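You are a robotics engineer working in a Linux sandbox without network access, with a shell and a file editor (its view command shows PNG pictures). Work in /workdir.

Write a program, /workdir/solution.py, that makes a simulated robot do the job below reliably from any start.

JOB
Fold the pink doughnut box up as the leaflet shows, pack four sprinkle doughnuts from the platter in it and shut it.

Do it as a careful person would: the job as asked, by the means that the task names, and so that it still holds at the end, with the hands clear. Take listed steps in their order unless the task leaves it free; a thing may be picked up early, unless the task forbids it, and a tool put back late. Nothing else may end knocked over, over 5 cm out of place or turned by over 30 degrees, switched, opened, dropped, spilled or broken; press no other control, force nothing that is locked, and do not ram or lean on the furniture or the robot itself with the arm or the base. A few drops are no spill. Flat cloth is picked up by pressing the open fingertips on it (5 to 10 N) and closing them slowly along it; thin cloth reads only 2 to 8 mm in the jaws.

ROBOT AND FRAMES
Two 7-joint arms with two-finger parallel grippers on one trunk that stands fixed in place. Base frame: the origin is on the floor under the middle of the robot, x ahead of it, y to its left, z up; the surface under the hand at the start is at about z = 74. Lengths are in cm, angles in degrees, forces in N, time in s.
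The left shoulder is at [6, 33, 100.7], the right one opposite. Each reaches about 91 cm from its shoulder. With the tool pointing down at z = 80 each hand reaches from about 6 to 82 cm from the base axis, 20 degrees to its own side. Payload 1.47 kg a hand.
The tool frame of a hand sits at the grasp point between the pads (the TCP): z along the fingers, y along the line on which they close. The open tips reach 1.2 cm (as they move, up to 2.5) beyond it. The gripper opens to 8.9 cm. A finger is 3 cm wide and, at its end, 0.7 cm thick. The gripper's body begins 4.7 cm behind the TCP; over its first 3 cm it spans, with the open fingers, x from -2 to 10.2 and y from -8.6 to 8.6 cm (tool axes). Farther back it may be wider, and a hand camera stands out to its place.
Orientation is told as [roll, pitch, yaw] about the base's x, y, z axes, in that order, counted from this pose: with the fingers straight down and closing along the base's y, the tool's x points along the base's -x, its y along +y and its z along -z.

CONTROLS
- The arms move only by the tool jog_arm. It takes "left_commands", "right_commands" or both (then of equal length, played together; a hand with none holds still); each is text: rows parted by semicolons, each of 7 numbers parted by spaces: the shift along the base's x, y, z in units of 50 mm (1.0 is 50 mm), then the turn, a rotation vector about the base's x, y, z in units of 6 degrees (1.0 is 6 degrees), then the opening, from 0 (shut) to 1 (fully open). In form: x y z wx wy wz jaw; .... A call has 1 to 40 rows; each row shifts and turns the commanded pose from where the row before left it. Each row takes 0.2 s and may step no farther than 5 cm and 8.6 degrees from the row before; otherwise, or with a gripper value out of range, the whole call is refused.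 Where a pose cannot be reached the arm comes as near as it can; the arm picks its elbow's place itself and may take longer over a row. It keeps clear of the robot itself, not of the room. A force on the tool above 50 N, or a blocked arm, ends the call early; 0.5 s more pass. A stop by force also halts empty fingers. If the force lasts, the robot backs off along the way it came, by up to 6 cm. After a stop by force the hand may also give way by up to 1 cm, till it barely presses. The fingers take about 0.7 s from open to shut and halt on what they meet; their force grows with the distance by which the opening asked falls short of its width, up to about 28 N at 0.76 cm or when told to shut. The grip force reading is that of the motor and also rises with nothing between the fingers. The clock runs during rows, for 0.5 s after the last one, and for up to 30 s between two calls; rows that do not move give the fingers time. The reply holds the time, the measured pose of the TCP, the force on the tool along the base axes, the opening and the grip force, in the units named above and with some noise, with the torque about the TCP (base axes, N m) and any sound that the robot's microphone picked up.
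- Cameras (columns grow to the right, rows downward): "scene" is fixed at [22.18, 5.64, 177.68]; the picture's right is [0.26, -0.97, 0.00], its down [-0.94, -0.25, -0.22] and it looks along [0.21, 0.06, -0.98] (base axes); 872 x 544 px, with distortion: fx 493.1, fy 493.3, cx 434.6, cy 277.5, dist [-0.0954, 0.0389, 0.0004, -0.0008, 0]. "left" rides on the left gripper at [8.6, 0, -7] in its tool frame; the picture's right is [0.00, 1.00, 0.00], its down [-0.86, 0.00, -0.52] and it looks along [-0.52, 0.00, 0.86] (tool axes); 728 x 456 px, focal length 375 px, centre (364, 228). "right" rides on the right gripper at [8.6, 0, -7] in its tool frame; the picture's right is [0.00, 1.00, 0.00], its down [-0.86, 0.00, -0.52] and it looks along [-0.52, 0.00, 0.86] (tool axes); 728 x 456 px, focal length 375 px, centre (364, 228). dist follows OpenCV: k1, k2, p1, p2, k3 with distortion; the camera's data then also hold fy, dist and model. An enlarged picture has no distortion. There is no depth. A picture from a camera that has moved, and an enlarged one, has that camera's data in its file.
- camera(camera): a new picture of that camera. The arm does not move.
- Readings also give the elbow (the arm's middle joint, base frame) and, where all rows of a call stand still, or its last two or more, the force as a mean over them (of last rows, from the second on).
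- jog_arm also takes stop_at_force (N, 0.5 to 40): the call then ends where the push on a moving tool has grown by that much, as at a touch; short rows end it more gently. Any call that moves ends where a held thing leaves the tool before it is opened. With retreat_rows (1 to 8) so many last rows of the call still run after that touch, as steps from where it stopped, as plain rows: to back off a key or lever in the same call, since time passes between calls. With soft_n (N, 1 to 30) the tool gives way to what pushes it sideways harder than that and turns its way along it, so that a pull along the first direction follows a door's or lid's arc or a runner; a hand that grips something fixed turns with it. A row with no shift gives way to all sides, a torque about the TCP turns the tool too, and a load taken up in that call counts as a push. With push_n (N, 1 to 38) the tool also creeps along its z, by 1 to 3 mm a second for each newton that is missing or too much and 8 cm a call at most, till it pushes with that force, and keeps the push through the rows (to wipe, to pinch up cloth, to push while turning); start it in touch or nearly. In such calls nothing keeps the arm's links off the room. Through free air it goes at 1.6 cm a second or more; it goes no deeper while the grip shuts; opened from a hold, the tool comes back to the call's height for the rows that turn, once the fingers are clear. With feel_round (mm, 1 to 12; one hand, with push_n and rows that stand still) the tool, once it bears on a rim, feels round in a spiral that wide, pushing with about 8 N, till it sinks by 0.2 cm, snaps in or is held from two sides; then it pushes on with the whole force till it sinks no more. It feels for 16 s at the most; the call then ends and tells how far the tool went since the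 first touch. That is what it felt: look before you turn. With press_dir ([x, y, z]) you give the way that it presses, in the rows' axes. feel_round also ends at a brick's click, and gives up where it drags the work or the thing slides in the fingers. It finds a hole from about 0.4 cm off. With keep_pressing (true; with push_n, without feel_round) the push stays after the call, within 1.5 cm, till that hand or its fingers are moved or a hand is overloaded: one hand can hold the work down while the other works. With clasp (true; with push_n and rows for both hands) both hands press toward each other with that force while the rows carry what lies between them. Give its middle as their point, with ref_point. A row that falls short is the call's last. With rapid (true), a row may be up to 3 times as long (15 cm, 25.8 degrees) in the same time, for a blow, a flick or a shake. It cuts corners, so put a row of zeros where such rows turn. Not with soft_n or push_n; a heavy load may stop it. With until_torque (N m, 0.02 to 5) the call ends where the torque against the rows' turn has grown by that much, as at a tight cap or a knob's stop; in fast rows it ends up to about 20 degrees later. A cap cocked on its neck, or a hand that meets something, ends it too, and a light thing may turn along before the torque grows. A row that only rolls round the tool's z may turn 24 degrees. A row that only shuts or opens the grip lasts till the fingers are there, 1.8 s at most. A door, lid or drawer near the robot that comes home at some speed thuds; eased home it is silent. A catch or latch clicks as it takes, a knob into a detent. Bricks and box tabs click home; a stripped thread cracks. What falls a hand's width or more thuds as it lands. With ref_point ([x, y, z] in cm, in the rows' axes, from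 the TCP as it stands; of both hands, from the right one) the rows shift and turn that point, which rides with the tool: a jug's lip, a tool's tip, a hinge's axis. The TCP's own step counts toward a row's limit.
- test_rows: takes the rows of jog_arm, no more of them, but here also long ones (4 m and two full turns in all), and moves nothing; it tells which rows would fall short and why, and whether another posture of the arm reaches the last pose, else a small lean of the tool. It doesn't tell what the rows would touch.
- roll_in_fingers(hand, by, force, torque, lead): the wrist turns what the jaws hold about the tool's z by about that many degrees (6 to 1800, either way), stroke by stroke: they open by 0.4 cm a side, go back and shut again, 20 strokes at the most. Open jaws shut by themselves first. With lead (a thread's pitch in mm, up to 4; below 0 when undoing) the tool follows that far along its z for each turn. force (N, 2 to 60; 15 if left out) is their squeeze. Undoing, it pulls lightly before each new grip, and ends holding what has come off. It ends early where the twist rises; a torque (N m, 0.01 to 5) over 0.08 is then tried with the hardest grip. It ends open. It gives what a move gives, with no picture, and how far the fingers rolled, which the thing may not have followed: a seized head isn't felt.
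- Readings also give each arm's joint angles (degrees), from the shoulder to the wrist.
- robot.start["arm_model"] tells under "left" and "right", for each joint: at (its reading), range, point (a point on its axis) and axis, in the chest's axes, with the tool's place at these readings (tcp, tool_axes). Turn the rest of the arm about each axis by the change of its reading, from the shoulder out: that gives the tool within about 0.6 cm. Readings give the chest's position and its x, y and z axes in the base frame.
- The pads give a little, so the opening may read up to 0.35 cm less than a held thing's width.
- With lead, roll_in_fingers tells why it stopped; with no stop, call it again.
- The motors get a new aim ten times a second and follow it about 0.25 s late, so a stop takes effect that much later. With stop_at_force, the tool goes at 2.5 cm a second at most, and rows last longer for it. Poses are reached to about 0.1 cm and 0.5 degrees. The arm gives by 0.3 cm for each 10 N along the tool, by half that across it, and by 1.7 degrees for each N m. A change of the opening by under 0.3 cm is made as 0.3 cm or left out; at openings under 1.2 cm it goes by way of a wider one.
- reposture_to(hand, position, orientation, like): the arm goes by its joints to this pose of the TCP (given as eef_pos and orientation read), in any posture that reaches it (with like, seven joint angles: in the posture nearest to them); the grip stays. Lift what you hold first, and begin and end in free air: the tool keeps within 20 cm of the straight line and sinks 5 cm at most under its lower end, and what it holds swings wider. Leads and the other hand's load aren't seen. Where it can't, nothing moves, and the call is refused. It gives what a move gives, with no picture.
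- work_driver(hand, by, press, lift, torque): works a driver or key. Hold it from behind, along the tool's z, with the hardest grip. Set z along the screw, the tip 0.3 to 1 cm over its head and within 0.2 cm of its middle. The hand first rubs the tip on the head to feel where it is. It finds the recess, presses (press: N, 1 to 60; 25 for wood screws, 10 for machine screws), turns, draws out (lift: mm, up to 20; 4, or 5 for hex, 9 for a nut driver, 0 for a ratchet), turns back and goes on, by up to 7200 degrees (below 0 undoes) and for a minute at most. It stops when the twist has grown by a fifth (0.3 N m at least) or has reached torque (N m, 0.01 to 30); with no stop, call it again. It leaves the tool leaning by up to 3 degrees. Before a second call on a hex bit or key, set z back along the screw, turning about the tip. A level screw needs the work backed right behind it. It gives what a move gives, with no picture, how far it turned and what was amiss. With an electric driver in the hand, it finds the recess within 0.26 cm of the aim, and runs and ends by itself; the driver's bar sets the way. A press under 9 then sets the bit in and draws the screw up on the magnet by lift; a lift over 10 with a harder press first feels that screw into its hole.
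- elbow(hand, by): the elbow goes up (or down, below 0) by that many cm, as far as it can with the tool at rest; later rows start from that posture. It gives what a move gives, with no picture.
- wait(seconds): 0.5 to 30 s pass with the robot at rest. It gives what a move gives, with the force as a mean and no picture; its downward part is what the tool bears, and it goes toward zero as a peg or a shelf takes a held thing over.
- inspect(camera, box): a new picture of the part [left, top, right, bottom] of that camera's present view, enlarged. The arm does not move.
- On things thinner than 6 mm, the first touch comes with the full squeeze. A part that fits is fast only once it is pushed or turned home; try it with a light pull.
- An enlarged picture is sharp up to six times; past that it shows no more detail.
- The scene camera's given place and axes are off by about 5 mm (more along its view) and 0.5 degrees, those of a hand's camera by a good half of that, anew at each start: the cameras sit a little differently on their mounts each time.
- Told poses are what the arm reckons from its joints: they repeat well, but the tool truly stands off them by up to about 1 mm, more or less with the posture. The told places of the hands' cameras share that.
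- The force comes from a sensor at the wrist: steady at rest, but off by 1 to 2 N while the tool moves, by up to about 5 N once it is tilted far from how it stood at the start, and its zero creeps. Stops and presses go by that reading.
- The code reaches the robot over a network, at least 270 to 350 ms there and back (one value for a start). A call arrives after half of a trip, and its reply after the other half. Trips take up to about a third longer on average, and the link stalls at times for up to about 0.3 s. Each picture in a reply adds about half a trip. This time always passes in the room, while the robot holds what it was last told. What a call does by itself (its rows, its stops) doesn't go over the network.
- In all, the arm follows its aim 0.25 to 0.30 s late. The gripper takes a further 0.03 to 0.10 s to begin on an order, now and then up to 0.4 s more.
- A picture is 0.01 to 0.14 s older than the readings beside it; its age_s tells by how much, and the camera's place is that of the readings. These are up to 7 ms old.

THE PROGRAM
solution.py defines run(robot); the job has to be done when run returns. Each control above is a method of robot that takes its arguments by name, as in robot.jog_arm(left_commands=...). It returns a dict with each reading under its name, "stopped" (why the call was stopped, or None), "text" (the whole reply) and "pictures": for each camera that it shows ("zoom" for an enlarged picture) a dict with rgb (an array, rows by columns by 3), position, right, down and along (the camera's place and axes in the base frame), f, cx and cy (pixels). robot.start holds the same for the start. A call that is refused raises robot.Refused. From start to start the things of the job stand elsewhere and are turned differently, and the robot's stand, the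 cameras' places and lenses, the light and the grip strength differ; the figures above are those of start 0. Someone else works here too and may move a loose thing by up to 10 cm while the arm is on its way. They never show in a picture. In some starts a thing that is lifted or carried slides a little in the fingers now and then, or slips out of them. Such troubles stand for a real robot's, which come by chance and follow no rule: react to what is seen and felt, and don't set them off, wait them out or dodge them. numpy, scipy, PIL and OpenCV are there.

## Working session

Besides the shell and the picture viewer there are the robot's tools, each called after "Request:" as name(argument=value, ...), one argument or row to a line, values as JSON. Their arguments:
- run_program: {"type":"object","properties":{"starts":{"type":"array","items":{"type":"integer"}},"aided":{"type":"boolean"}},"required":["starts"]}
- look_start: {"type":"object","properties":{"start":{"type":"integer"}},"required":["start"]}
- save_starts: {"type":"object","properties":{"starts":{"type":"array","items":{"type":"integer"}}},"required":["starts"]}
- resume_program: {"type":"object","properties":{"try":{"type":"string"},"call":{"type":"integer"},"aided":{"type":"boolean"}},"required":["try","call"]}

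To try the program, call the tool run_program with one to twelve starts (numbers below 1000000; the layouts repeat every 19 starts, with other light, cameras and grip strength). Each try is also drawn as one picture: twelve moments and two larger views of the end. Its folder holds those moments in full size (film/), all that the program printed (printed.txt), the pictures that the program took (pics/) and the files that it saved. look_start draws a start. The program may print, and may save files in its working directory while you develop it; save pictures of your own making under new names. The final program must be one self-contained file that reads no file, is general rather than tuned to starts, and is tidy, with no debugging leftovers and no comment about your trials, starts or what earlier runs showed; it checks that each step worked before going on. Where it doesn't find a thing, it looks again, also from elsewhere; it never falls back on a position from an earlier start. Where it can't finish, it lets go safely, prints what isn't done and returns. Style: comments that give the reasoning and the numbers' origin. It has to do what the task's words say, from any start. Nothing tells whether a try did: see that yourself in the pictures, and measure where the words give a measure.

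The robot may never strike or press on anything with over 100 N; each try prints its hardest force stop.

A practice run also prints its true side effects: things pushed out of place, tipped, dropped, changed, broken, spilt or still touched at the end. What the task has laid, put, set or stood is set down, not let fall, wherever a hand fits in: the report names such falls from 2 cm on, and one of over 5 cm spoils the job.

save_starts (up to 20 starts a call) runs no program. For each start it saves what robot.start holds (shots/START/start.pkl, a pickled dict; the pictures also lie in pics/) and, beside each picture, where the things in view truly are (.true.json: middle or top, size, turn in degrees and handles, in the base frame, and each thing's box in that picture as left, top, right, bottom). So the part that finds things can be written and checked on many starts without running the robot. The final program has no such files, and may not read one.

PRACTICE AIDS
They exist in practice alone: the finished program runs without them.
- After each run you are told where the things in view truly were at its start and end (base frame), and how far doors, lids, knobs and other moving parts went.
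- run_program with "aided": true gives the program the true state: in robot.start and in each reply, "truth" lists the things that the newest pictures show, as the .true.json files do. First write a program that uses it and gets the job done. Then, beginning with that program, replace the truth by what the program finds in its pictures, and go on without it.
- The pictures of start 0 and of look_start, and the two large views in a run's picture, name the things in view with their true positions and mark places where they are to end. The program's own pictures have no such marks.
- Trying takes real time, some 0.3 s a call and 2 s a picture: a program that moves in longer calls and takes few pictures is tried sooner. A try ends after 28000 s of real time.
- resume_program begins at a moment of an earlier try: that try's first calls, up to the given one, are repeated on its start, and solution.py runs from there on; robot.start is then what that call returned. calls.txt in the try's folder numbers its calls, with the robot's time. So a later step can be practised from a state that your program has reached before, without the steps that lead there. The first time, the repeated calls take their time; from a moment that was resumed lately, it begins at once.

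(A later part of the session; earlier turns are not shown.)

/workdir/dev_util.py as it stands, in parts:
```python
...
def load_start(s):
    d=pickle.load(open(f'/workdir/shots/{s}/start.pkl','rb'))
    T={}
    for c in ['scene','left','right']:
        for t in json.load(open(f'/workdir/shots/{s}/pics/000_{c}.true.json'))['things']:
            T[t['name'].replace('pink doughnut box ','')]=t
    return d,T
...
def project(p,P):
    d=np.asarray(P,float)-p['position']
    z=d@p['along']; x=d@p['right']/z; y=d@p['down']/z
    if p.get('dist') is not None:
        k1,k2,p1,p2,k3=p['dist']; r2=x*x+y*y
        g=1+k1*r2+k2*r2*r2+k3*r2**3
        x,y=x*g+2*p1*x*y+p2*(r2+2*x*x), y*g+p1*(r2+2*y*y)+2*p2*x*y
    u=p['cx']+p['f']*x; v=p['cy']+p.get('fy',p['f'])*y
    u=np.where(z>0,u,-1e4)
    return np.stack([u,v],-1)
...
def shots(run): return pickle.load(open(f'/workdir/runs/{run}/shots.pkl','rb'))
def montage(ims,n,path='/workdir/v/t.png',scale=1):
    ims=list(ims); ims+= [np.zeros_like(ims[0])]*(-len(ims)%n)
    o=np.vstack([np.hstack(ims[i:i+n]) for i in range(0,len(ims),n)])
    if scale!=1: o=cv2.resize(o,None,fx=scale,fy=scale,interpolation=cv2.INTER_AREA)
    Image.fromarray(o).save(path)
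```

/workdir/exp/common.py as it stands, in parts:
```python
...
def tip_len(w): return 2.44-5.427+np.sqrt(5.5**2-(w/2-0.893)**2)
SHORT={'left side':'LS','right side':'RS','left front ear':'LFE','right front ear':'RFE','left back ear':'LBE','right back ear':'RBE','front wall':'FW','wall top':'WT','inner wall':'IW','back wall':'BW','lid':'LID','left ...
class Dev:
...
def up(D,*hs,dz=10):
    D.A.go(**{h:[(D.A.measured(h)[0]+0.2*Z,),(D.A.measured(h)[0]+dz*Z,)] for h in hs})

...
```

View /workdir/v/t.png

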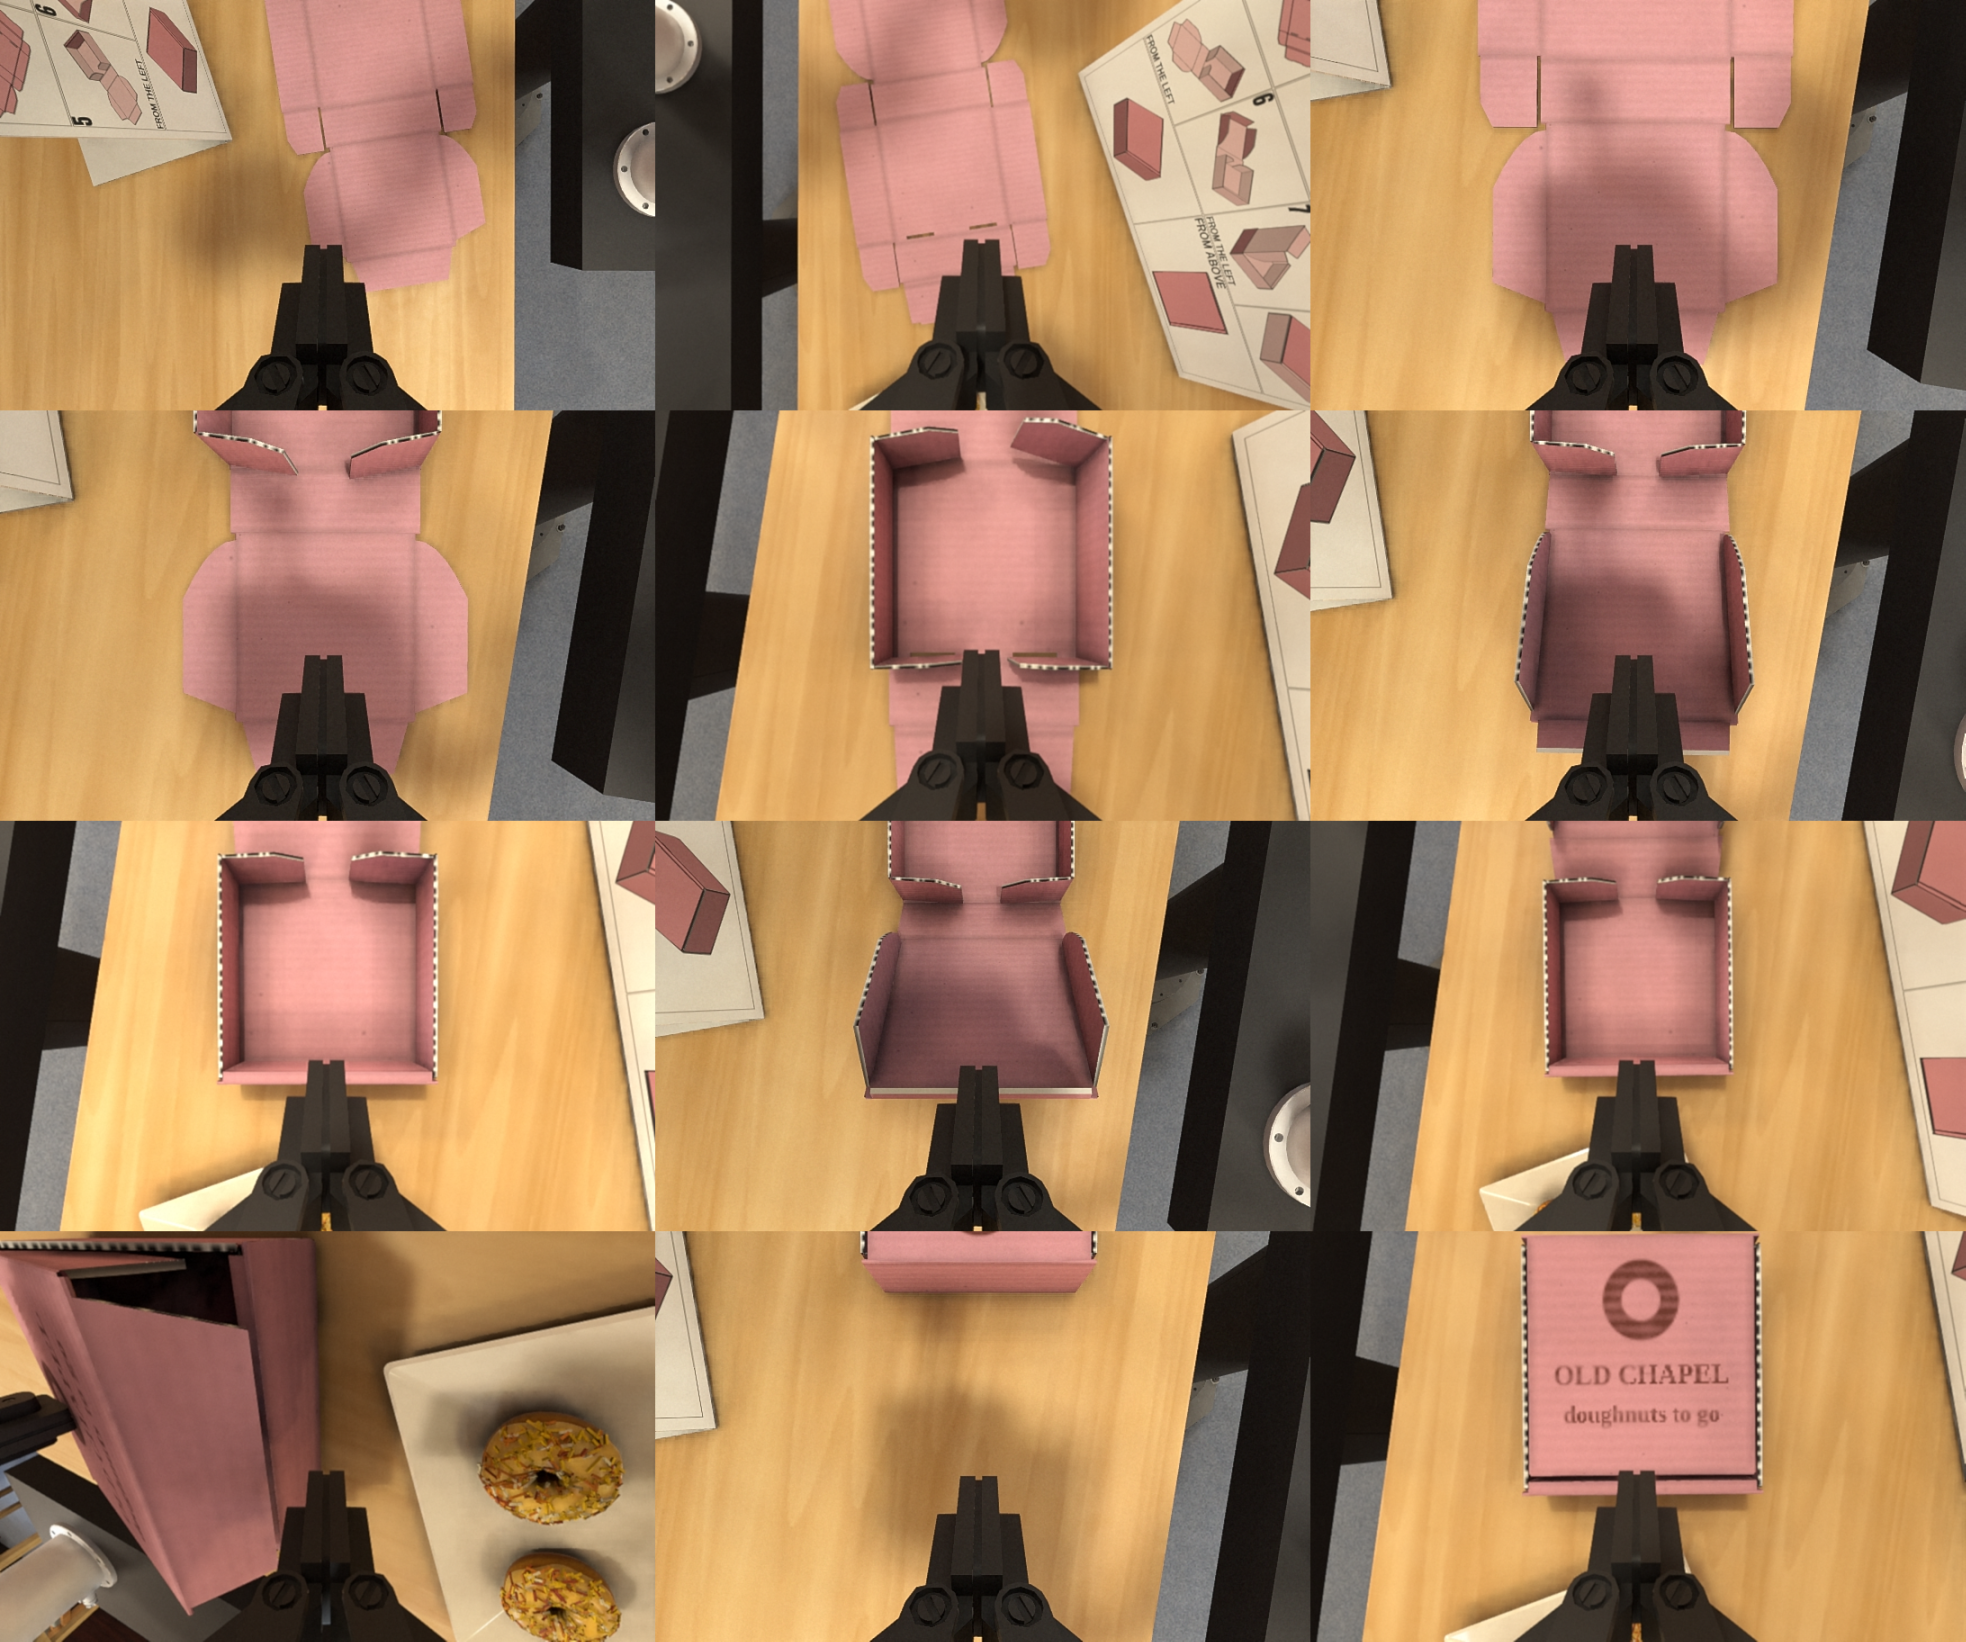

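```bash
cd /workdir && python - <<'E'
from dev_util import *
from scipy.spatial.transform import Rotation as Ro
rs=np.random.RandomState(0)
def samp(p,P):
    uv=project(p,P); h,w=p['rgb'].shape[:2]
    ok=(uv[:,0]>1)&(uv[:,0]<w-2)&(uv[:,1]>1)&(uv[:,1]<h-2)
    im=cv2.blur(p['rgb'].astype(np.float32),(3,3))
    return im[uv[ok,1].astype(int),uv[ok,0].astype(int)]
def f(c):
    c=c[c.max(1)>60]
    if len(c)<30: return '   -   -  '
    s=c.sum(1)+30; m=(c[:,0]+c[:,2]-2*c[:,1])/s; y=(c[:,0]-c[:,2])/s
    return '%4d %4d '%(1000*np.median(m),1000*np.median(y))
for s in range(19):
    d,T=load_start(s); b=T['pink doughnut box']; B=Ro.from_euler('z',b['yaw'],degrees=True).as_matrix()
    out='%2d '%s
    for cam in ('left','right'):
        p=d['pictures'][cam]
        P=np.c_[rs.uniform(-7,7,500),rs.uniform(-18,28,500),np.zeros(500)]@B.T+b['centre']
        W=np.c_[rs.choice([-1,1],500)*rs.uniform(13.5,15,500),rs.uniform(-18,28,500),np.zeros(500)]@B.T+b['centre']
        out+='| pink'+f(samp(p,P))+' wood'+f(samp(p,W))
        if 'platter' in T:
            q=T['platter']; Q=np.c_[rs.choice([-1,1],500)*rs.uniform(7.5,9,500),rs.uniform(-9,9,500),np.zeros(500)+.5]@Ro.from_euler('z',q['yaw'],degrees=True).as_matrix().T+q['centre']
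            out+=' plat'+f(samp(p,Q))
    print(out)
E
```

```text
 0 | pink 123  143  wood  -9  239  plat -12  114 | pink 138  173  wood  10  272  plat   5  137 
 1 | pink 128  155  wood  -9  239 | pink 140  182  wood  -3  247 
 2 | pink 125  113  wood -15  211  plat -10   90 | pink 123  113  wood -19  211  plat -10   78 
 3 | pink 106  132  wood -33  227  plat -23  107 | pink 110  152  wood -30  230  plat -21  118 
 4 | pink 118  151  wood -13  234  plat -17  127 | pink 111  127  wood -10  157  plat -21  101 
 5 | pink 130  167  wood  -7  253  plat  -3  139 | pink 135  171  wood  -6  248  plat -10  132 
 6 | pink 118  144  wood -16  236  plat -14  127 | pink 168  242  wood  29  291  plat  24  183 
 7 | pink 122  132  wood -21  219  plat -18  108 | pink   -   -   wood   -   -   plat -10  116 
 8 | pink 127  148  wood  -1  247  plat  -8  121 | pink 145  202  wood  25  287  plat  13  163 
 9 | pink 130  151  wood  -3  243  plat  -3  118 | pink 124  142  wood -15  238  plat -10  116 
10 | pink 124  154  wood  -3  247 | pink 120  154  wood   9  259 
11 | pink 107  119  wood -31  217  plat -29  118 | pink   -   -   wood   -   -   plat -17  133 
12 | pink 119  134  wood -16  229  plat -19  108 | pink 111  120  wood -23  224  plat -17   94 
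13 | pink 111  139  wood -19  239  plat -26  109 | pink 130  167  wood  -5  260  plat -15  132 
14 | pink 112  136  wood -20  231  plat -19  116 | pink   -   -   wood  -2  133  plat  -7  116 
15 | pink 129  146  wood  -4  240  plat   0  123 | pink   -   -   wood   -   -   plat  -1  101 
16 | pink 102  128  wood -32  222 | pink 111  151  wood -27  235 
17 | pink 132  160  wood   0  245  plat   -   -  | pink 139  177  wood  20  282  plat  -2  132 
18 | pink 109  132  wood -29  228  plat -26  127 | pink   -   -   wood   -   -   plat -34  107 
```

```bash
mkdir -p /workdir/prog && cd /workdir && cat > prog/a_head.py <<'E'
"""Fold the pink doughnut box, pack four doughnuts into it and shut it.

The blank lies on the table and is first slid to a place that both arms reach.  One hand then
holds it down while the other bends each flap with its shut fingers, in the leaflet's order.
Card springs back, so flaps are bent far beyond where they are to stay.  Between the steps both
hand cameras look straight down, and a jointed model of the box is fitted to the edges of its pink
faces: that gives the box's place and every flap's angle, and so tells whether a step worked.

Lengths are in cm, angles in degrees, forces in N.  The box's own frame has its origin on the table
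under the middle of its floor, v toward the lid, u to the right of v (away from the robot), z up.
"""
from collections import namedtuple

import cv2
import numpy as np
from scipy.spatial.transform import Rotation

TABLE = 74.0
UP = np.array([0.0, 0.0, 1.0])
HANDS = ("left", "right")


class Snag(Exception):
    """Something did not go as planned; the step is begun again from a fresh look."""


def rot(axis, degrees):
    axis = np.eye(3)["xyz".index(axis)] if isinstance(axis, str) else np.asarray(axis, float)
    return Rotation.from_rotvec(axis / np.linalg.norm(axis) * degrees, degrees=True).as_matrix()


def cos_sin(degrees):
    return np.cos(np.radians(degrees)), np.sin(np.radians(degrees))


def ramp(value, start, end):
    """0 up to start, 1 from end on, and straight in between."""
    return float(np.clip((value - start) / (end - start), 0, 1))
E
cat > prog/c_model.py <<'E'


# ------------------------------------------------------------------------------------ the box

# The blank's measures, taken from pictures of it lying flat.  Creases lie at half the thickness.
CARD = 0.31
SIDE_U, SIDE_EDGE = 7.65, 12.77
EAR_V, EAR_END = 7.82, 13.45
WALL_V, WALL = 8.15, 5.11              # the front and back walls' creases, and their height
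WALL_TOP, INNER_EDGE = 0.66, 18.85
LID_U, LID_LENGTH = 7.28, 15.3
WING_EDGE, TUCK = 11.52, 4.28
LID_V = WALL_V + WALL
TUCK_V = LID_V + LID_LENGTH
SIDES = {1: "far", -1: "near"}         # by the sign of u


def blank_panels():
    """name: (the panel that it hangs on, its convex outline, which begins with its crease)."""
    def across(v0, u0, v1, u1):
        return [(-u0, v0), (u0, v0), (u1, v1), (-u1, v1)]
    inner = LID_V + WALL_TOP
    panels = {
        "floor": (None, across(-WALL_V, SIDE_U, WALL_V, SIDE_U)),
        "front wall": ("floor", across(-WALL_V, 7.83, -LID_V, 7.83)),
        "wall top": ("front wall", across(-LID_V, 7.83, -inner, 7.83)),
        "inner wall": ("wall top", across(-inner, 7.4, -INNER_EDGE, 7.1)),
        "back wall": ("floor", across(WALL_V, SIDE_U, LID_V, SIDE_U)),
        "lid": ("back wall", across(LID_V, LID_U, TUCK_V, LID_U)),
        "tuck": ("lid", across(TUCK_V, 6.7, TUCK_V + TUCK, 5.55)),
    }
    side = [(SIDE_U, EAR_V), (SIDE_U, -EAR_V), (SIDE_EDGE, -EAR_V), (SIDE_EDGE, EAR_V)]
    ear = [(7.98, EAR_V), (12.6, EAR_V), (12.6, 11.6), (11.6, EAR_END), (7.98, EAR_END)]
    wing = [(LID_U, 27.9), (LID_U, 13.85), (8.1, 14.0), (9.0, 14.6), (9.9, 15.6), (10.8, 17.0),
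            (WING_EDGE, 18.6), (WING_EDGE, 26.2)]
    for su, at in SIDES.items():
        panels[at + " side"] = ("floor", np.multiply(side, (su, 1)))
        panels[at + " back ear"] = (at + " side", np.multiply(ear, (su, 1)))
        panels[at + " front ear"] = (at + " side", np.multiply(ear, (su, -1)))
        panels[at + " wing"] = ("lid", np.multiply(wing, (su, 1)))
    return {name: (parent, np.array(outline, float)) for name, (parent, outline) in panels.items()}


class Panel:
    """One flat piece of the blank as a convex slab, in the coordinates of the flat blank."""

    def __init__(self, name, panels):
        self.parent, outline = panels[name]
        self.corners = np.c_[outline, np.full(len(outline), CARD / 2)]
        steps = np.roll(self.corners, -1, 0) - self.corners
        lengths = np.linalg.norm(steps, axis=1)
        along = steps / lengths[:, None]
        sense = np.sign(np.cross(along[0], along[1])[2])
        self.axis = sense * along[0]                    # a positive turn about it folds upward
        outward = sense * np.cross(along, UP)
        self.normals = np.vstack([UP, -UP, outward])
        self.offsets = np.r_[CARD, 0, (outward * self.corners).sum(1)]
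        # Faces and creases are pink; a cut edge shows the board's white and black flutes.
        creases = [outline[0]] + [o[0] for parent, o in panels.values() if parent == name]
        creased = (np.abs(outward[:, :2] @ np.transpose(creases) - self.offsets[2:, None]) < 0.01).any(1)
        self.pink = np.r_[True, True, creased & (np.arange(len(outline)) == 0 if len(creases) == 1 else True)]
        # Points every 0.5 cm along the rims of both faces, for finding edges in pictures.
        rim = [(corner + t * d + dz * UP, d) for corner, d, length in zip(self.corners, along, lengths)
               for t in np.linspace(0.3, length - 0.3, max(1, int(length / 0.5))) for dz in (-CARD / 2, CARD / 2)]
        self.rim, self.rim_along = np.array(rim).transpose(1, 0, 2)


PANELS = {name: Panel(name, blank_panels()) for name in blank_panels()}
RIM_PANEL = np.concatenate([np.full(len(p.rim), i) for i, p in enumerate(PANELS.values())])


class Carton:
    """Where the box is (x, y, yaw) and how far each crease is bent."""

    def __init__(self, place, bends=None):
        self.place = np.array(place, float)
        self.bends = {name: 0.0 for name in PANELS} | dict(bends or {})
        self.origin, self.axes = np.array([*self.place[:2], TABLE]), rot("z", self.place[2])

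    def bent(self, bends):
        return Carton(self.place, self.bends | bends)

    def moved(self, place):
        return Carton(place, self.bends)

    def to_base(self, points):
        return self.origin + np.asarray(points, float) @ self.axes.T

    def to_box(self, points):
        return (np.asarray(points, float) - self.origin) @ self.axes

    def frames(self):
        """For each panel (R, t): its point p of the flat blank is now at R p + t."""
        frames = {None: (self.axes, self.origin)}
        for name, panel in PANELS.items():
            R, t = frames[panel.parent]
            Q = rot(panel.axis, self.bends[name])
            frames[name] = (R @ Q, t + R @ (panel.corners[0] - Q @ panel.corners[0]))
        del frames[None]
        return frames

    def rim(self):
        return np.vstack([PANELS[name].rim @ R.T + t for name, (R, t) in self.frames().items()])

    def rim_along(self):
        return np.vstack([PANELS[name].rim_along @ R.T for name, (R, _) in self.frames().items()])

    def cast(self, eye, rays):
        """How far each ray gets before it meets the box, and whether it meets pink there."""
        depth, pink = np.full(len(rays), np.inf), np.zeros(len(rays), bool)
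        for name, (R, t) in self.frames().items():
            panel = PANELS[name]
            slope = rays @ (R @ panel.normals.T) + 1e-12
            reach = (panel.offsets - panel.normals @ (R.T @ (eye - t))) / slope
            entering = np.where(slope < 0, reach, -np.inf)
            enter, leave = entering.max(1), np.where(slope > 0, reach, np.inf).min(1)
            first = (enter < leave) & (enter > 0) & (enter < depth)
            depth[first], pink[first] = enter[first], panel.pink[entering[first].argmax(1)]
        return depth, pink
E
cat > prog/d_vision.py <<'E'


# ------------------------------------------------------------------------------------- seeing

def disc(radius):
    size = 2 * int(round(radius)) + 1
    return cv2.getStructuringElement(cv2.MORPH_ELLIPSE, (size, size))


def sample(image, pixels):
    """The image's values at these pixel positions; NaN outside it."""
    flat = np.asarray(pixels, np.float32).reshape(-1, pixels.shape[-2], 2)
    return cv2.remap(image, flat[..., 0], flat[..., 1], cv2.INTER_LINEAR, borderValue=np.nan).reshape(pixels.shape[:-1])


class View:
    """A hand camera's picture, with its colours told apart."""

    def __init__(self, hand, picture):
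        self.hand = hand
        self.told = (np.array(picture["position"], float),
                     Rotation.from_matrix(np.transpose([picture[k] for k in ("right", "down", "along")])).as_matrix())
        self.f, self.centre = picture["f"], np.array([picture["cx"], picture["cy"]]) - 0.5
        self.mount(np.zeros(6))
        # Two shares of the brightness that shadows hardly change.  Against the wooden table, pink
        # card has 0.13 more magenta and white things have 0.12 less yellow, whatever the light's
        # cast; so both are counted from the wood in this very picture.  The 30 calms dark pixels.
        self.rgb = cv2.GaussianBlur(picture["rgb"].astype(np.float32), (0, 0), 0.7)
        r, g, b = self.rgb.transpose(2, 0, 1)
        total = r + g + b + 30
        magenta, yellow = (r + b - 2 * g) / total, (r - b) / total
        wood = (yellow > 0.19) & (magenta < 0.06)
        usual = (np.median(magenta[wood]), np.median(yellow[wood])) if wood.sum() > 3000 else (-0.01, 0.24)
        self.pink = (magenta - np.float32(usual[0])) / np.float32(0.13)
        self.yellow = (yellow - np.float32(usual[1])) / np.float32(0.12) + 1
        # Wide black patches are fingers: what lies behind them is not known.
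        black = ((total < 190) & (self.pink < 0.5)).astype(np.uint8)
        self.hidden = cv2.dilate(cv2.morphologyEx(black, cv2.MORPH_OPEN, disc(6)), disc(4)) > 0
        self.pink[self.hidden] = self.yellow[self.hidden] = np.nan

    def mount(self, error):
        """Apply the camera's mounting error: a shift and a turn, both in its own axes."""
        position, axes = self.told
        self.eye = position + axes @ error[:3]
        self.axes = axes @ Rotation.from_rotvec(error[3:], degrees=True).as_matrix()
        return self

    def project(self, points):
        local = (points - self.eye) @ self.axes
        return self.centre + self.f * local[..., :2] / np.maximum(local[..., 2:], 0.1)

    def rays(self, pixels):
        rays = np.c_[(pixels - self.centre) / self.f, np.ones(len(pixels))] @ self.axes.T
        return rays / np.linalg.norm(rays, axis=1, keepdims=True)

    def pink_edges(self, carton, among=None):
        """Rim points at which this view should show pink ending: their numbers, their pixels
        and the picture's direction from pink to not pink."""
        points, along = carton.rim(), carton.rim_along()
        pixels = self.project(points)
        ids = np.flatnonzero(np.isfinite(sample(self.pink, pixels)) & (True if among is None else among))
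        points, pixels = points[ids], pixels[ids]
        across = (self.project(points + 0.05 * along[ids]) - pixels)[:, ::-1] * (1, -1)
        across /= np.linalg.norm(across, axis=1, keepdims=True) + 1e-9
        probes = np.vstack([pixels + k * across for k in (-2.5, -0.4, 0.4, 2.5)])
        depth, pink = (a.reshape(4, -1) for a in carton.cast(self.eye, self.rays(probes)))
        sense = pink[0].astype(int) + pink[1] - pink[2] - pink[3]
        keep = (np.abs(sense) == 2) & (depth[1:3].min(0) > np.linalg.norm(points - self.eye, axis=1) - 0.5)
        return ids[keep], pixels[keep], across[keep] * np.sign(sense[keep])[:, None]

    def edge_offsets(self, pixels, across, reach):
        """How many pixels from each expected edge the nearest real one lies (inf: none within
        reach, NaN: hidden)."""
        steps = np.arange(-reach - 1, reach + 1.01, 0.5)
        level = sample(self.pink, pixels[:, None] + steps[:, None] * across[:, None]) - 0.5
        before, after = level[:, :-1], level[:, 1:]
        falls = (before > 0) & (after <= 0)
        offsets = np.where(falls, steps[:-1] + 0.5 * before / np.where(falls, before - after, 1), np.inf)
        nearest = offsets[np.arange(len(offsets)), np.abs(offsets).argmin(1)]
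        return np.where(np.isnan(level[:, np.abs(steps) <= 2]).any(1), np.nan, nearest)


def fit_edges(build, guess, spread, reaches):
    """Robust least squares that lays the model's pink edges on those of the pictures.

    build(x) gives the carton and its views for the parameters x; spread says how far each of
    them may be off the guess.  Each round searches less far (reaches, in pixels)."""
    x, spread = np.array(guess, float), np.asarray(spread, float)
    for reach in reaches:
        carton, views = build(x)
        marks = []
        for view in views:
            ids, pixels, across = view.pink_edges(carton)
            offsets = view.edge_offsets(pixels, across, reach) if len(ids) else np.zeros(0)
            found = np.isfinite(offsets)
            marks.append((ids[found], across[found], (pixels * across).sum(1)[found] + offsets[found]))

        def misses(x):
            carton, views = build(x)
            rim = carton.rim()
            return np.concatenate([(view.project(rim[ids]) * across).sum(1) - seen
                                   for view, (ids, across, seen) in zip(views, marks)])
        miss = misses(x)
        slopes = np.transpose([(misses(x + 0.01 * unit) - miss) / 0.01 for unit in np.eye(len(x))])
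        step = np.zeros(len(x))
        for _ in range(6):
            weighed = slopes.T / (1 + ((miss + slopes @ step) / (0.25 * reach)) ** 2)
            step = -np.linalg.solve(weighed @ slopes + np.diag(spread ** -2), weighed @ miss + (x - guess) / spread ** 2)
        x += step
    return x


def fit_carton(views, carton, loose=(), reaches=(20, 12, 6, 3, 3)):
    """The carton's place, and the angles of the loose creases, from a near guess."""
    def build(x):
        return Carton(x[:3], carton.bends | dict(zip(loose, x[3:]))), views
    guess = np.r_[carton.place, [carton.bends[name] for name in loose]]
    return build(fit_edges(build, guess, [2, 2, 5] + [5] * len(loose), reaches))[0]


def agreement(views, carton, names=PANELS):
    """The share of these panels' expected edges that the pictures show within 2 pixels."""
    among = np.isin(RIM_PANEL, [list(PANELS).index(name) for name in names])
    hits = total = 0
    for view in views:
        ids, pixels, across = view.pink_edges(carton, among)
        if len(ids):
            offsets = view.edge_offsets(pixels, across, 2)
            hits, total = hits + (np.abs(offsets) < 2).sum(), total + (~np.isnan(offsets)).sum()
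    return hits / (total + 2)


def fit_mounts(views, carton):
    """Each hand camera's mounting error, from views of the resting blank from several sides.

    The error turns with the hand while the blank stays, which tells the two apart.  The spreads
    are those that the cameras are said to have."""
    def build(x):
        errors = dict(zip(HANDS, x[3:].reshape(2, 6)))
        return carton.moved(x[:3]), [view.mount(errors[view.hand]) for view in views]
    x = fit_edges(build, np.r_[carton.place, np.zeros(12)], [2, 2, 5] + [0.3] * 12, (16, 10, 5, 3, 3))
    return build(x)[0], dict(zip(HANDS, x[3:].reshape(2, 6)))
E
cat > vt.py <<'E'
import time,glob
from dev_util import load_start,shots,montage,Image,pickle
for f in ('a_head','c_model','d_vision'): exec(compile(open(f'/workdir/prog/{f}.py').read(),f,'exec'))
np.set_printoptions(suppress=True,precision=2,linewidth=170)
NAME={'near side':'left side','far side':'right side','near front ear':'left front ear','far front ear':'right front ear','near back ear':'left back ear','far back ear':'right back ear','near wing':'left lid wing','far wing':'right lid wing','tuck':'lid flap'}
def true_carton(T):
    b=T['pink doughnut box']
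    return Carton([*b['centre'][:2],b['yaw']],{n:T.get(NAME.get(n,n),{}).get('now',0) for n in PANELS})
def draw(view,carton,k=1):
    im=cv2.resize(view.rgb.clip(0,255).astype(np.uint8),None,fx=k,fy=k,interpolation=cv2.INTER_CUBIC)
    ids,px,ac=view.pink_edges(carton)
    if len(ids):
      off=view.edge_offsets(px,ac,4)
      for p,o in zip(px,off):
        c=(0,0,255) if np.isnan(o) else (0,255,0) if abs(o)<1 else (255,255,0) if abs(o)<2 else (255,0,0)
        cv2.circle(im,tuple(np.round(((p+.5)*k-.5)*16).astype(int)),20,c,-1,cv2.LINE_AA,4)
    return im
E
python - <<'E'
from vt import *
a=shots('052_start3'); V=[View(s['hand'],s['pic']) for s in a]
c0=true_carton(a[-1]['truth']); t=time.time()
c,M=fit_mounts(V[3:],c0.moved(c0.place+[.3,-.3,1])); print(time.time()-t,c0.place,c.place,M)
for v in V:
    v.mount(M[v.hand]); k=fit_carton([v],c); print(v.hand,k.place-c.place,round(agreement([v],c),2))
# residual per edge
R={}
for v in V[3:]:
    ids,px,ac=v.pink_edges(c); off=v.edge_offsets(px,ac,5); P=c.rim()[ids]; Q=v.rays(px+ac*np.nan_to_num(off,posinf=0)[:,None]); Q=v.eye+Q*((P[:,2]-v.eye[2])/Q[:,2])[:,None]
    A=c.rim_along()[ids]@c.axes
    for i,p,q,o,al in zip(ids,c.to_box(P),c.to_box(Q),off,A):
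        if np.isfinite(o):
            n=np.cross(al,UP); n*=np.sign(n@(p-PANELS[list(PANELS)[RIM_PANEL[i]]].corners.mean(0)))
            R.setdefault((list(PANELS)[RIM_PANEL[i]],tuple(n[:2].round(1).tolist())),[]).append((q-p)@n)
for k in sorted(R):
    if len(R[k])>8: print(k,len(R[k]),'%.2f'%np.median(R[k]),end='; ')
montage([draw(v,c) for v in (V[3],V[4],V[6],V[10])],2)
pickle.dump(M,open('v/M3.pkl','wb'))
E
```

```text
0.6363489627838135 [44.5 15.9  9. ] [44.6  15.85  8.73] {'left': array([ 0.25,  0.01,  0.46,  0.06, -0.29,  0.09]), 'right': array([ 0.21,  0.15,  0.09, -0.01, -0.46,  0.27])}
left [0.1  0.03 0.05] 0.74
right [ 0.07 -0.47  0.1 ] 0.72
right [-0.05 -0.04 -0.03] 0.63
left [0.01 0.09 0.14] 0.9
right [ 0.07 -0.43  0.08] 0.84
left [ 0.01  0.   -0.01] 0.94
left [ 0.01 -0.02  0.  ] 0.81
left [-0.01  0.05 -0.02] 0.82
right [-0.04  0.21 -0.04] 0.76
right [ 0.01 -0.05 -0.01] 0.77
right [ 0.06 -0.43 -0.06] 0.7
('back wall', (-1.0, 0.0)) 43 0.08; ('back wall', (1.0, -0.0)) 71 0.07; ('far back ear', (-1.0, 0.0)) 77 0.07; ('far back ear', (-0.0, 1.0)) 37 0.20; ('far back ear', (0.9, 0.5)) 30 0.02; ('far back ear', (1.0, -0.0)) 70 -0.02; ('far front ear', (0.0, -1.0)) 20 0.47; ('far front ear', (0.9, -0.5)) 16 0.12; ('far front ear', (1.0, -0.0)) 28 -0.03; ('far side', (1.0, -0.0)) 234 0.00; ('far wing', (0.4, 0.9)) 23 0.05; ('far wing', (0.6, -0.8)) 10 0.02; ('far wing', (0.7, -0.7)) 10 0.01; ('far wing', (0.8, -0.5)) 15 -0.02; ('far wing', (0.9, -0.4)) 18 -0.01; ('far wing', (1.0, -0.0)) 62 -0.00; ('inner wall', (-1.0, -0.1)) 21 -0.01; ('inner wall', (0.0, -1.0)) 46 0.23; ('inner wall', (1.0, -0.1)) 42 0.02; ('lid', (-1.0, 0.0)) 11 0.04; ('near back ear', (-1.0, 0.0)) 49 -0.02; ('near back ear', (-0.9, 0.5)) 26 0.04; ('near back ear', (-0.0, 1.0)) 48 0.24; ('near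 back ear', (1.0, -0.0)) 46 0.13; ('near front ear', (-1.0, 0.0)) 38 -0.02; ('near front ear', (-0.9, -0.5)) 20 0.13; ('near front ear', (0.0, -1.0)) 20 0.41; ('near side', (-1.0, 0.0)) 202 0.01; ('near wing', (-1.0, 0.0)) 88 -0.01; ('near wing', (-0.9, -0.4)) 18 0.00; ('near wing', (-0.8, -0.5)) 15 -0.02; ('near wing', (-0.7, -0.7)) 11 -0.01; ('near wing', (-0.6, -0.8)) 14 0.01; ('near wing', (-0.4, 0.9)) 45 -0.05; ('tuck', (-1.0, 0.3)) 33 -0.00; ('tuck', (-0.0, 1.0)) 40 -0.03; ('tuck', (1.0, 0.3)) 23 0.03; 
```

View /workdir/v/t.png

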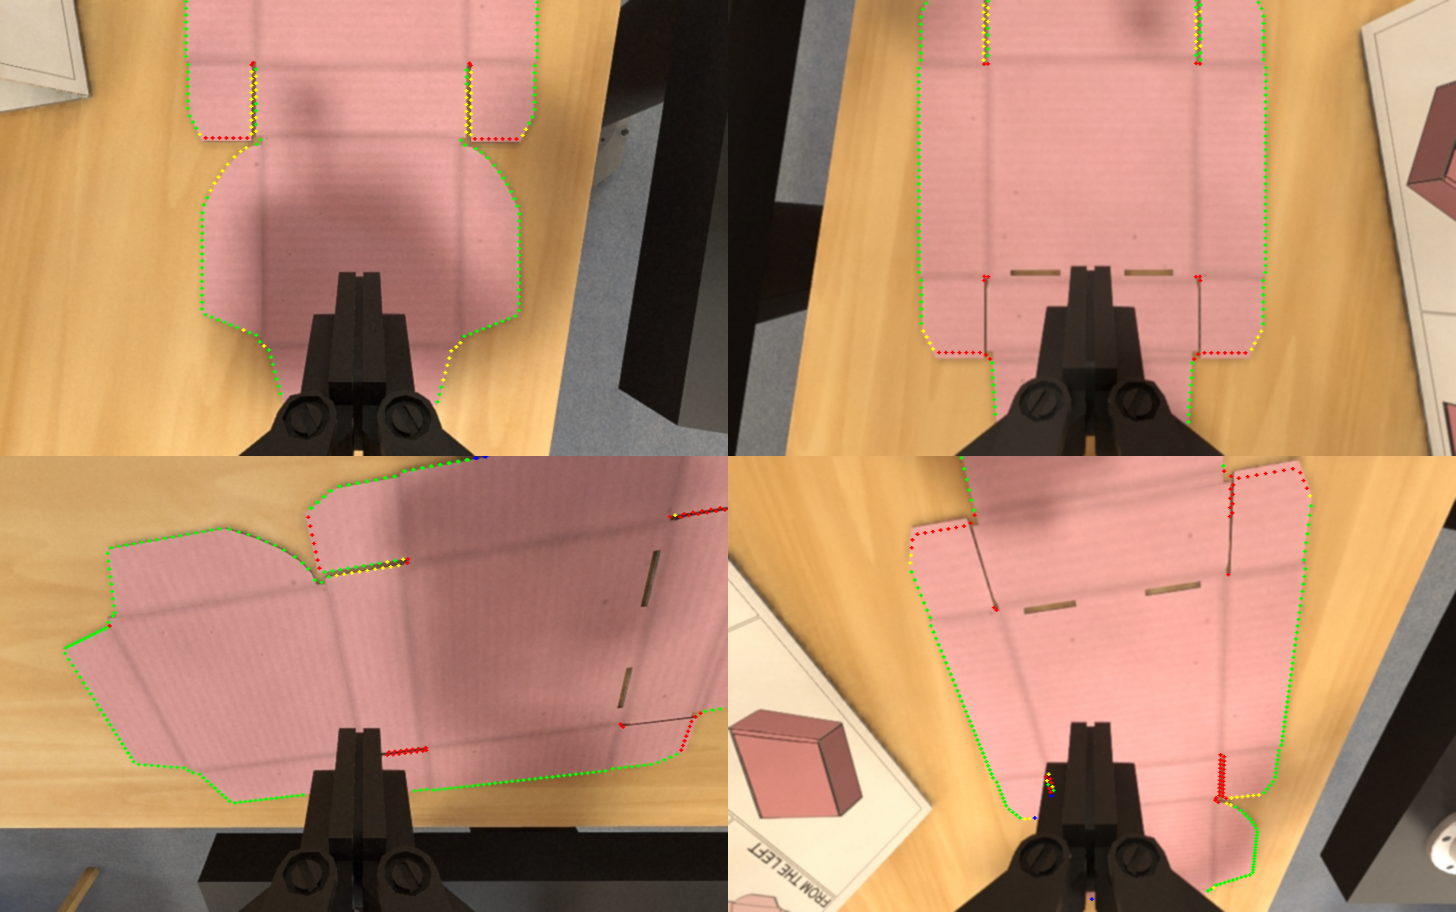

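```bash
cd /workdir && python - <<'E'
s=open('prog/c_model.py').read()
s=s.replace("EAR_V, EAR_END = 7.82, 13.45","EAR_V, EAR_END = 7.82, 13.78").replace("0.66, 18.85","0.66, 18.95").replace("11.52, 4.28","11.52, 4.35")
s=s.replace("(12.6, 11.6), (11.6, EAR_END)","(12.58, 11.7), (11.5, EAR_END)").replace("(12.6, EAR_V)","(12.58, EAR_V)")
s=s.replace("[(LID_U, 27.9), (LID_U, 13.85), (8.1, 14.0), (9.0, 14.6), (9.9, 15.6), (10.8, 17.0),","[(LID_U, 28.0), (LID_U, 13.95), (8.1, 14.1), (9.0, 14.7), (9.9, 15.7), (10.8, 17.1),").replace("(WING_EDGE, 18.6), (WING_EDGE, 26.2)","(WING_EDGE, 18.7), (WING_EDGE, 26.3)")
open('prog/c_model.py','w').write(s)
E
cat > vt1.py <<'E'
from vt import *
a=shots('052_start3'); V=[View(s['hand'],s['pic']) for s in a]
c0=true_carton(a[-1]['truth']); t=time.time()
c,M=fit_mounts(V[3:],c0.moved(c0.place+[.3,-.3,1])); print(time.time()-t,c0.place,c.place,M)
for v in V:
    v.mount(M[v.hand]); k=fit_carton([v],c); print(v.hand[0],k.place-c.place,round(agreement([v],c),2),end='; ')
R={}
for v in V[3:]:
    ids,px,ac=v.pink_edges(c); off=v.edge_offsets(px,ac,5); P=c.rim()[ids]; Q=v.rays(px+ac*np.nan_to_num(off,posinf=0)[:,None]); Q=v.eye+Q*((P[:,2]-v.eye[2])/Q[:,2])[:,None]
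    A=c.rim_along()[ids]@c.axes
    for i,p,q,o,al in zip(ids,c.to_box(P),c.to_box(Q),off,A):
        if np.isfinite(o):
            n=np.cross(al,UP); n*=np.sign(n@(p-PANELS[list(PANELS)[RIM_PANEL[i]]].corners.mean(0)))
            R.setdefault((list(PANELS)[RIM_PANEL[i]],tuple(n[:2].round(1).tolist())),[]).append((q-p)@n)
for k in sorted(R):
    if len(R[k])>8 and abs(np.median(R[k]))>0.04: print(k,len(R[k]),'%.2f'%np.median(R[k]),end='; ')
pickle.dump(M,open('v/M3.pkl','wb')); print()
ims=[]
for run,ii,loose,extra in (('054_start3',(0,1),[n for n in PANELS if 'ear' in n or 'side' in n],{}),('053_start3',(0,1),[n for n in PANELS if n not in('floor','front wall','wall top','inner wall') and 'front ear' not in n],{}),('053_start3',(2,3),['back wall','lid','tuck','near wing','far wing'],{}),('053_start3',(5,6),['back wall','lid'],{})):
    S=[shots(run)[i] for i in ii]; W=[View(s['hand'],s['pic']).mount(M[s['hand']]) for s in S]
    c0=true_carton(S[-1]['truth'])
    if run[:3]=='053': c0=c0.bent({'near front ear':90,'far front ear':90})
    g=c0.moved(c0.place+[.4,-.4,1]).bent({n:c0.bends[n]+5 for n in loose}); t=time.time()
    k=fit_carton(W,g,loose); print(S[0]['tag'],'%.1fs'%(time.time()-t),k.place-c0.place,'%.2f'%agreement(W,k),' '.join('%s %.0f/%.0f(%.2f)'%(n,k.bends[n],c0.bends[n],agreement(W,k,[n])) for n in loose))
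    ims+=[draw(v,k)[:,150:580] for v in W]
montage(ims,4)
E
python vt1.py
```

```text
0.6334528923034668 [44.5 15.9  9. ] [44.61 15.74  8.72] {'left': array([ 0.2 ,  0.02,  0.47,  0.08, -0.2 ,  0.14]), 'right': array([ 0.16,  0.14,  0.1 , -0.02, -0.37,  0.28])}
l [0.06 0.06 0.  ] 0.79; r [ 0.06 -0.13  0.04] 0.86; r [-0.03 -0.   -0.02] 0.72; l [-0.01  0.09  0.08] 0.95; r [ 0.   -0.01  0.06] 0.92; l [ 0.01 -0.02  0.  ] 0.95; l [ 0.   -0.01 -0.02] 0.86; l [-0.    0.02 -0.  ] 0.9; r [-0.01 -0.01 -0.02] 0.92; r [ 0.   -0.02 -0.03] 0.87; r [-0.   -0.01  0.01] 0.81; ('back wall', (-1.0, -0.0)) 43 0.09; ('back wall', (1.0, 0.0)) 70 0.07; ('far back ear', (-1.0, -0.0)) 74 0.08; ('far wing', (0.4, 0.9)) 23 0.05; ('inner wall', (-0.0, -1.0)) 49 0.12; ('near back ear', (-0.9, 0.5)) 26 0.05; ('near back ear', (1.0, 0.0)) 43 0.12; 
ears 0.1s [ 0.05 -0.08 -0.16] 0.92 far side 79/79(0.95) far back ear 78/77(0.75) far front ear 92/92(0.85) near side 91/91(0.93) near back ear 79/79(0.80) near front ear 93/92(0.91) near wing -1/0(0.95)
bw14 0.1s [ 0.13 -0.15  0.16] 0.87 back wall 14/14(0.94) lid 3/3(0.20) tuck 72/69(0.46) far side 90/90(0.94) far back ear 86/87(0.91) far wing 92/92(0.92) near side 90/91(0.94) near back ear 86/87(0.76) near wing 91/91(0.92)
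bw 0.2s [ 0.1  -0.18 -0.24] 0.76 back wall 29/34(0.88) lid 14/3(0.12) tuck 75/69(0.30) near wing 94/91(0.75) far wing 96/92(0.62)
shut 0.1s [ 0.01 -0.09 -0.34] 0.89 back wall 88/88(0.97) lid 97/92(0.00)
```

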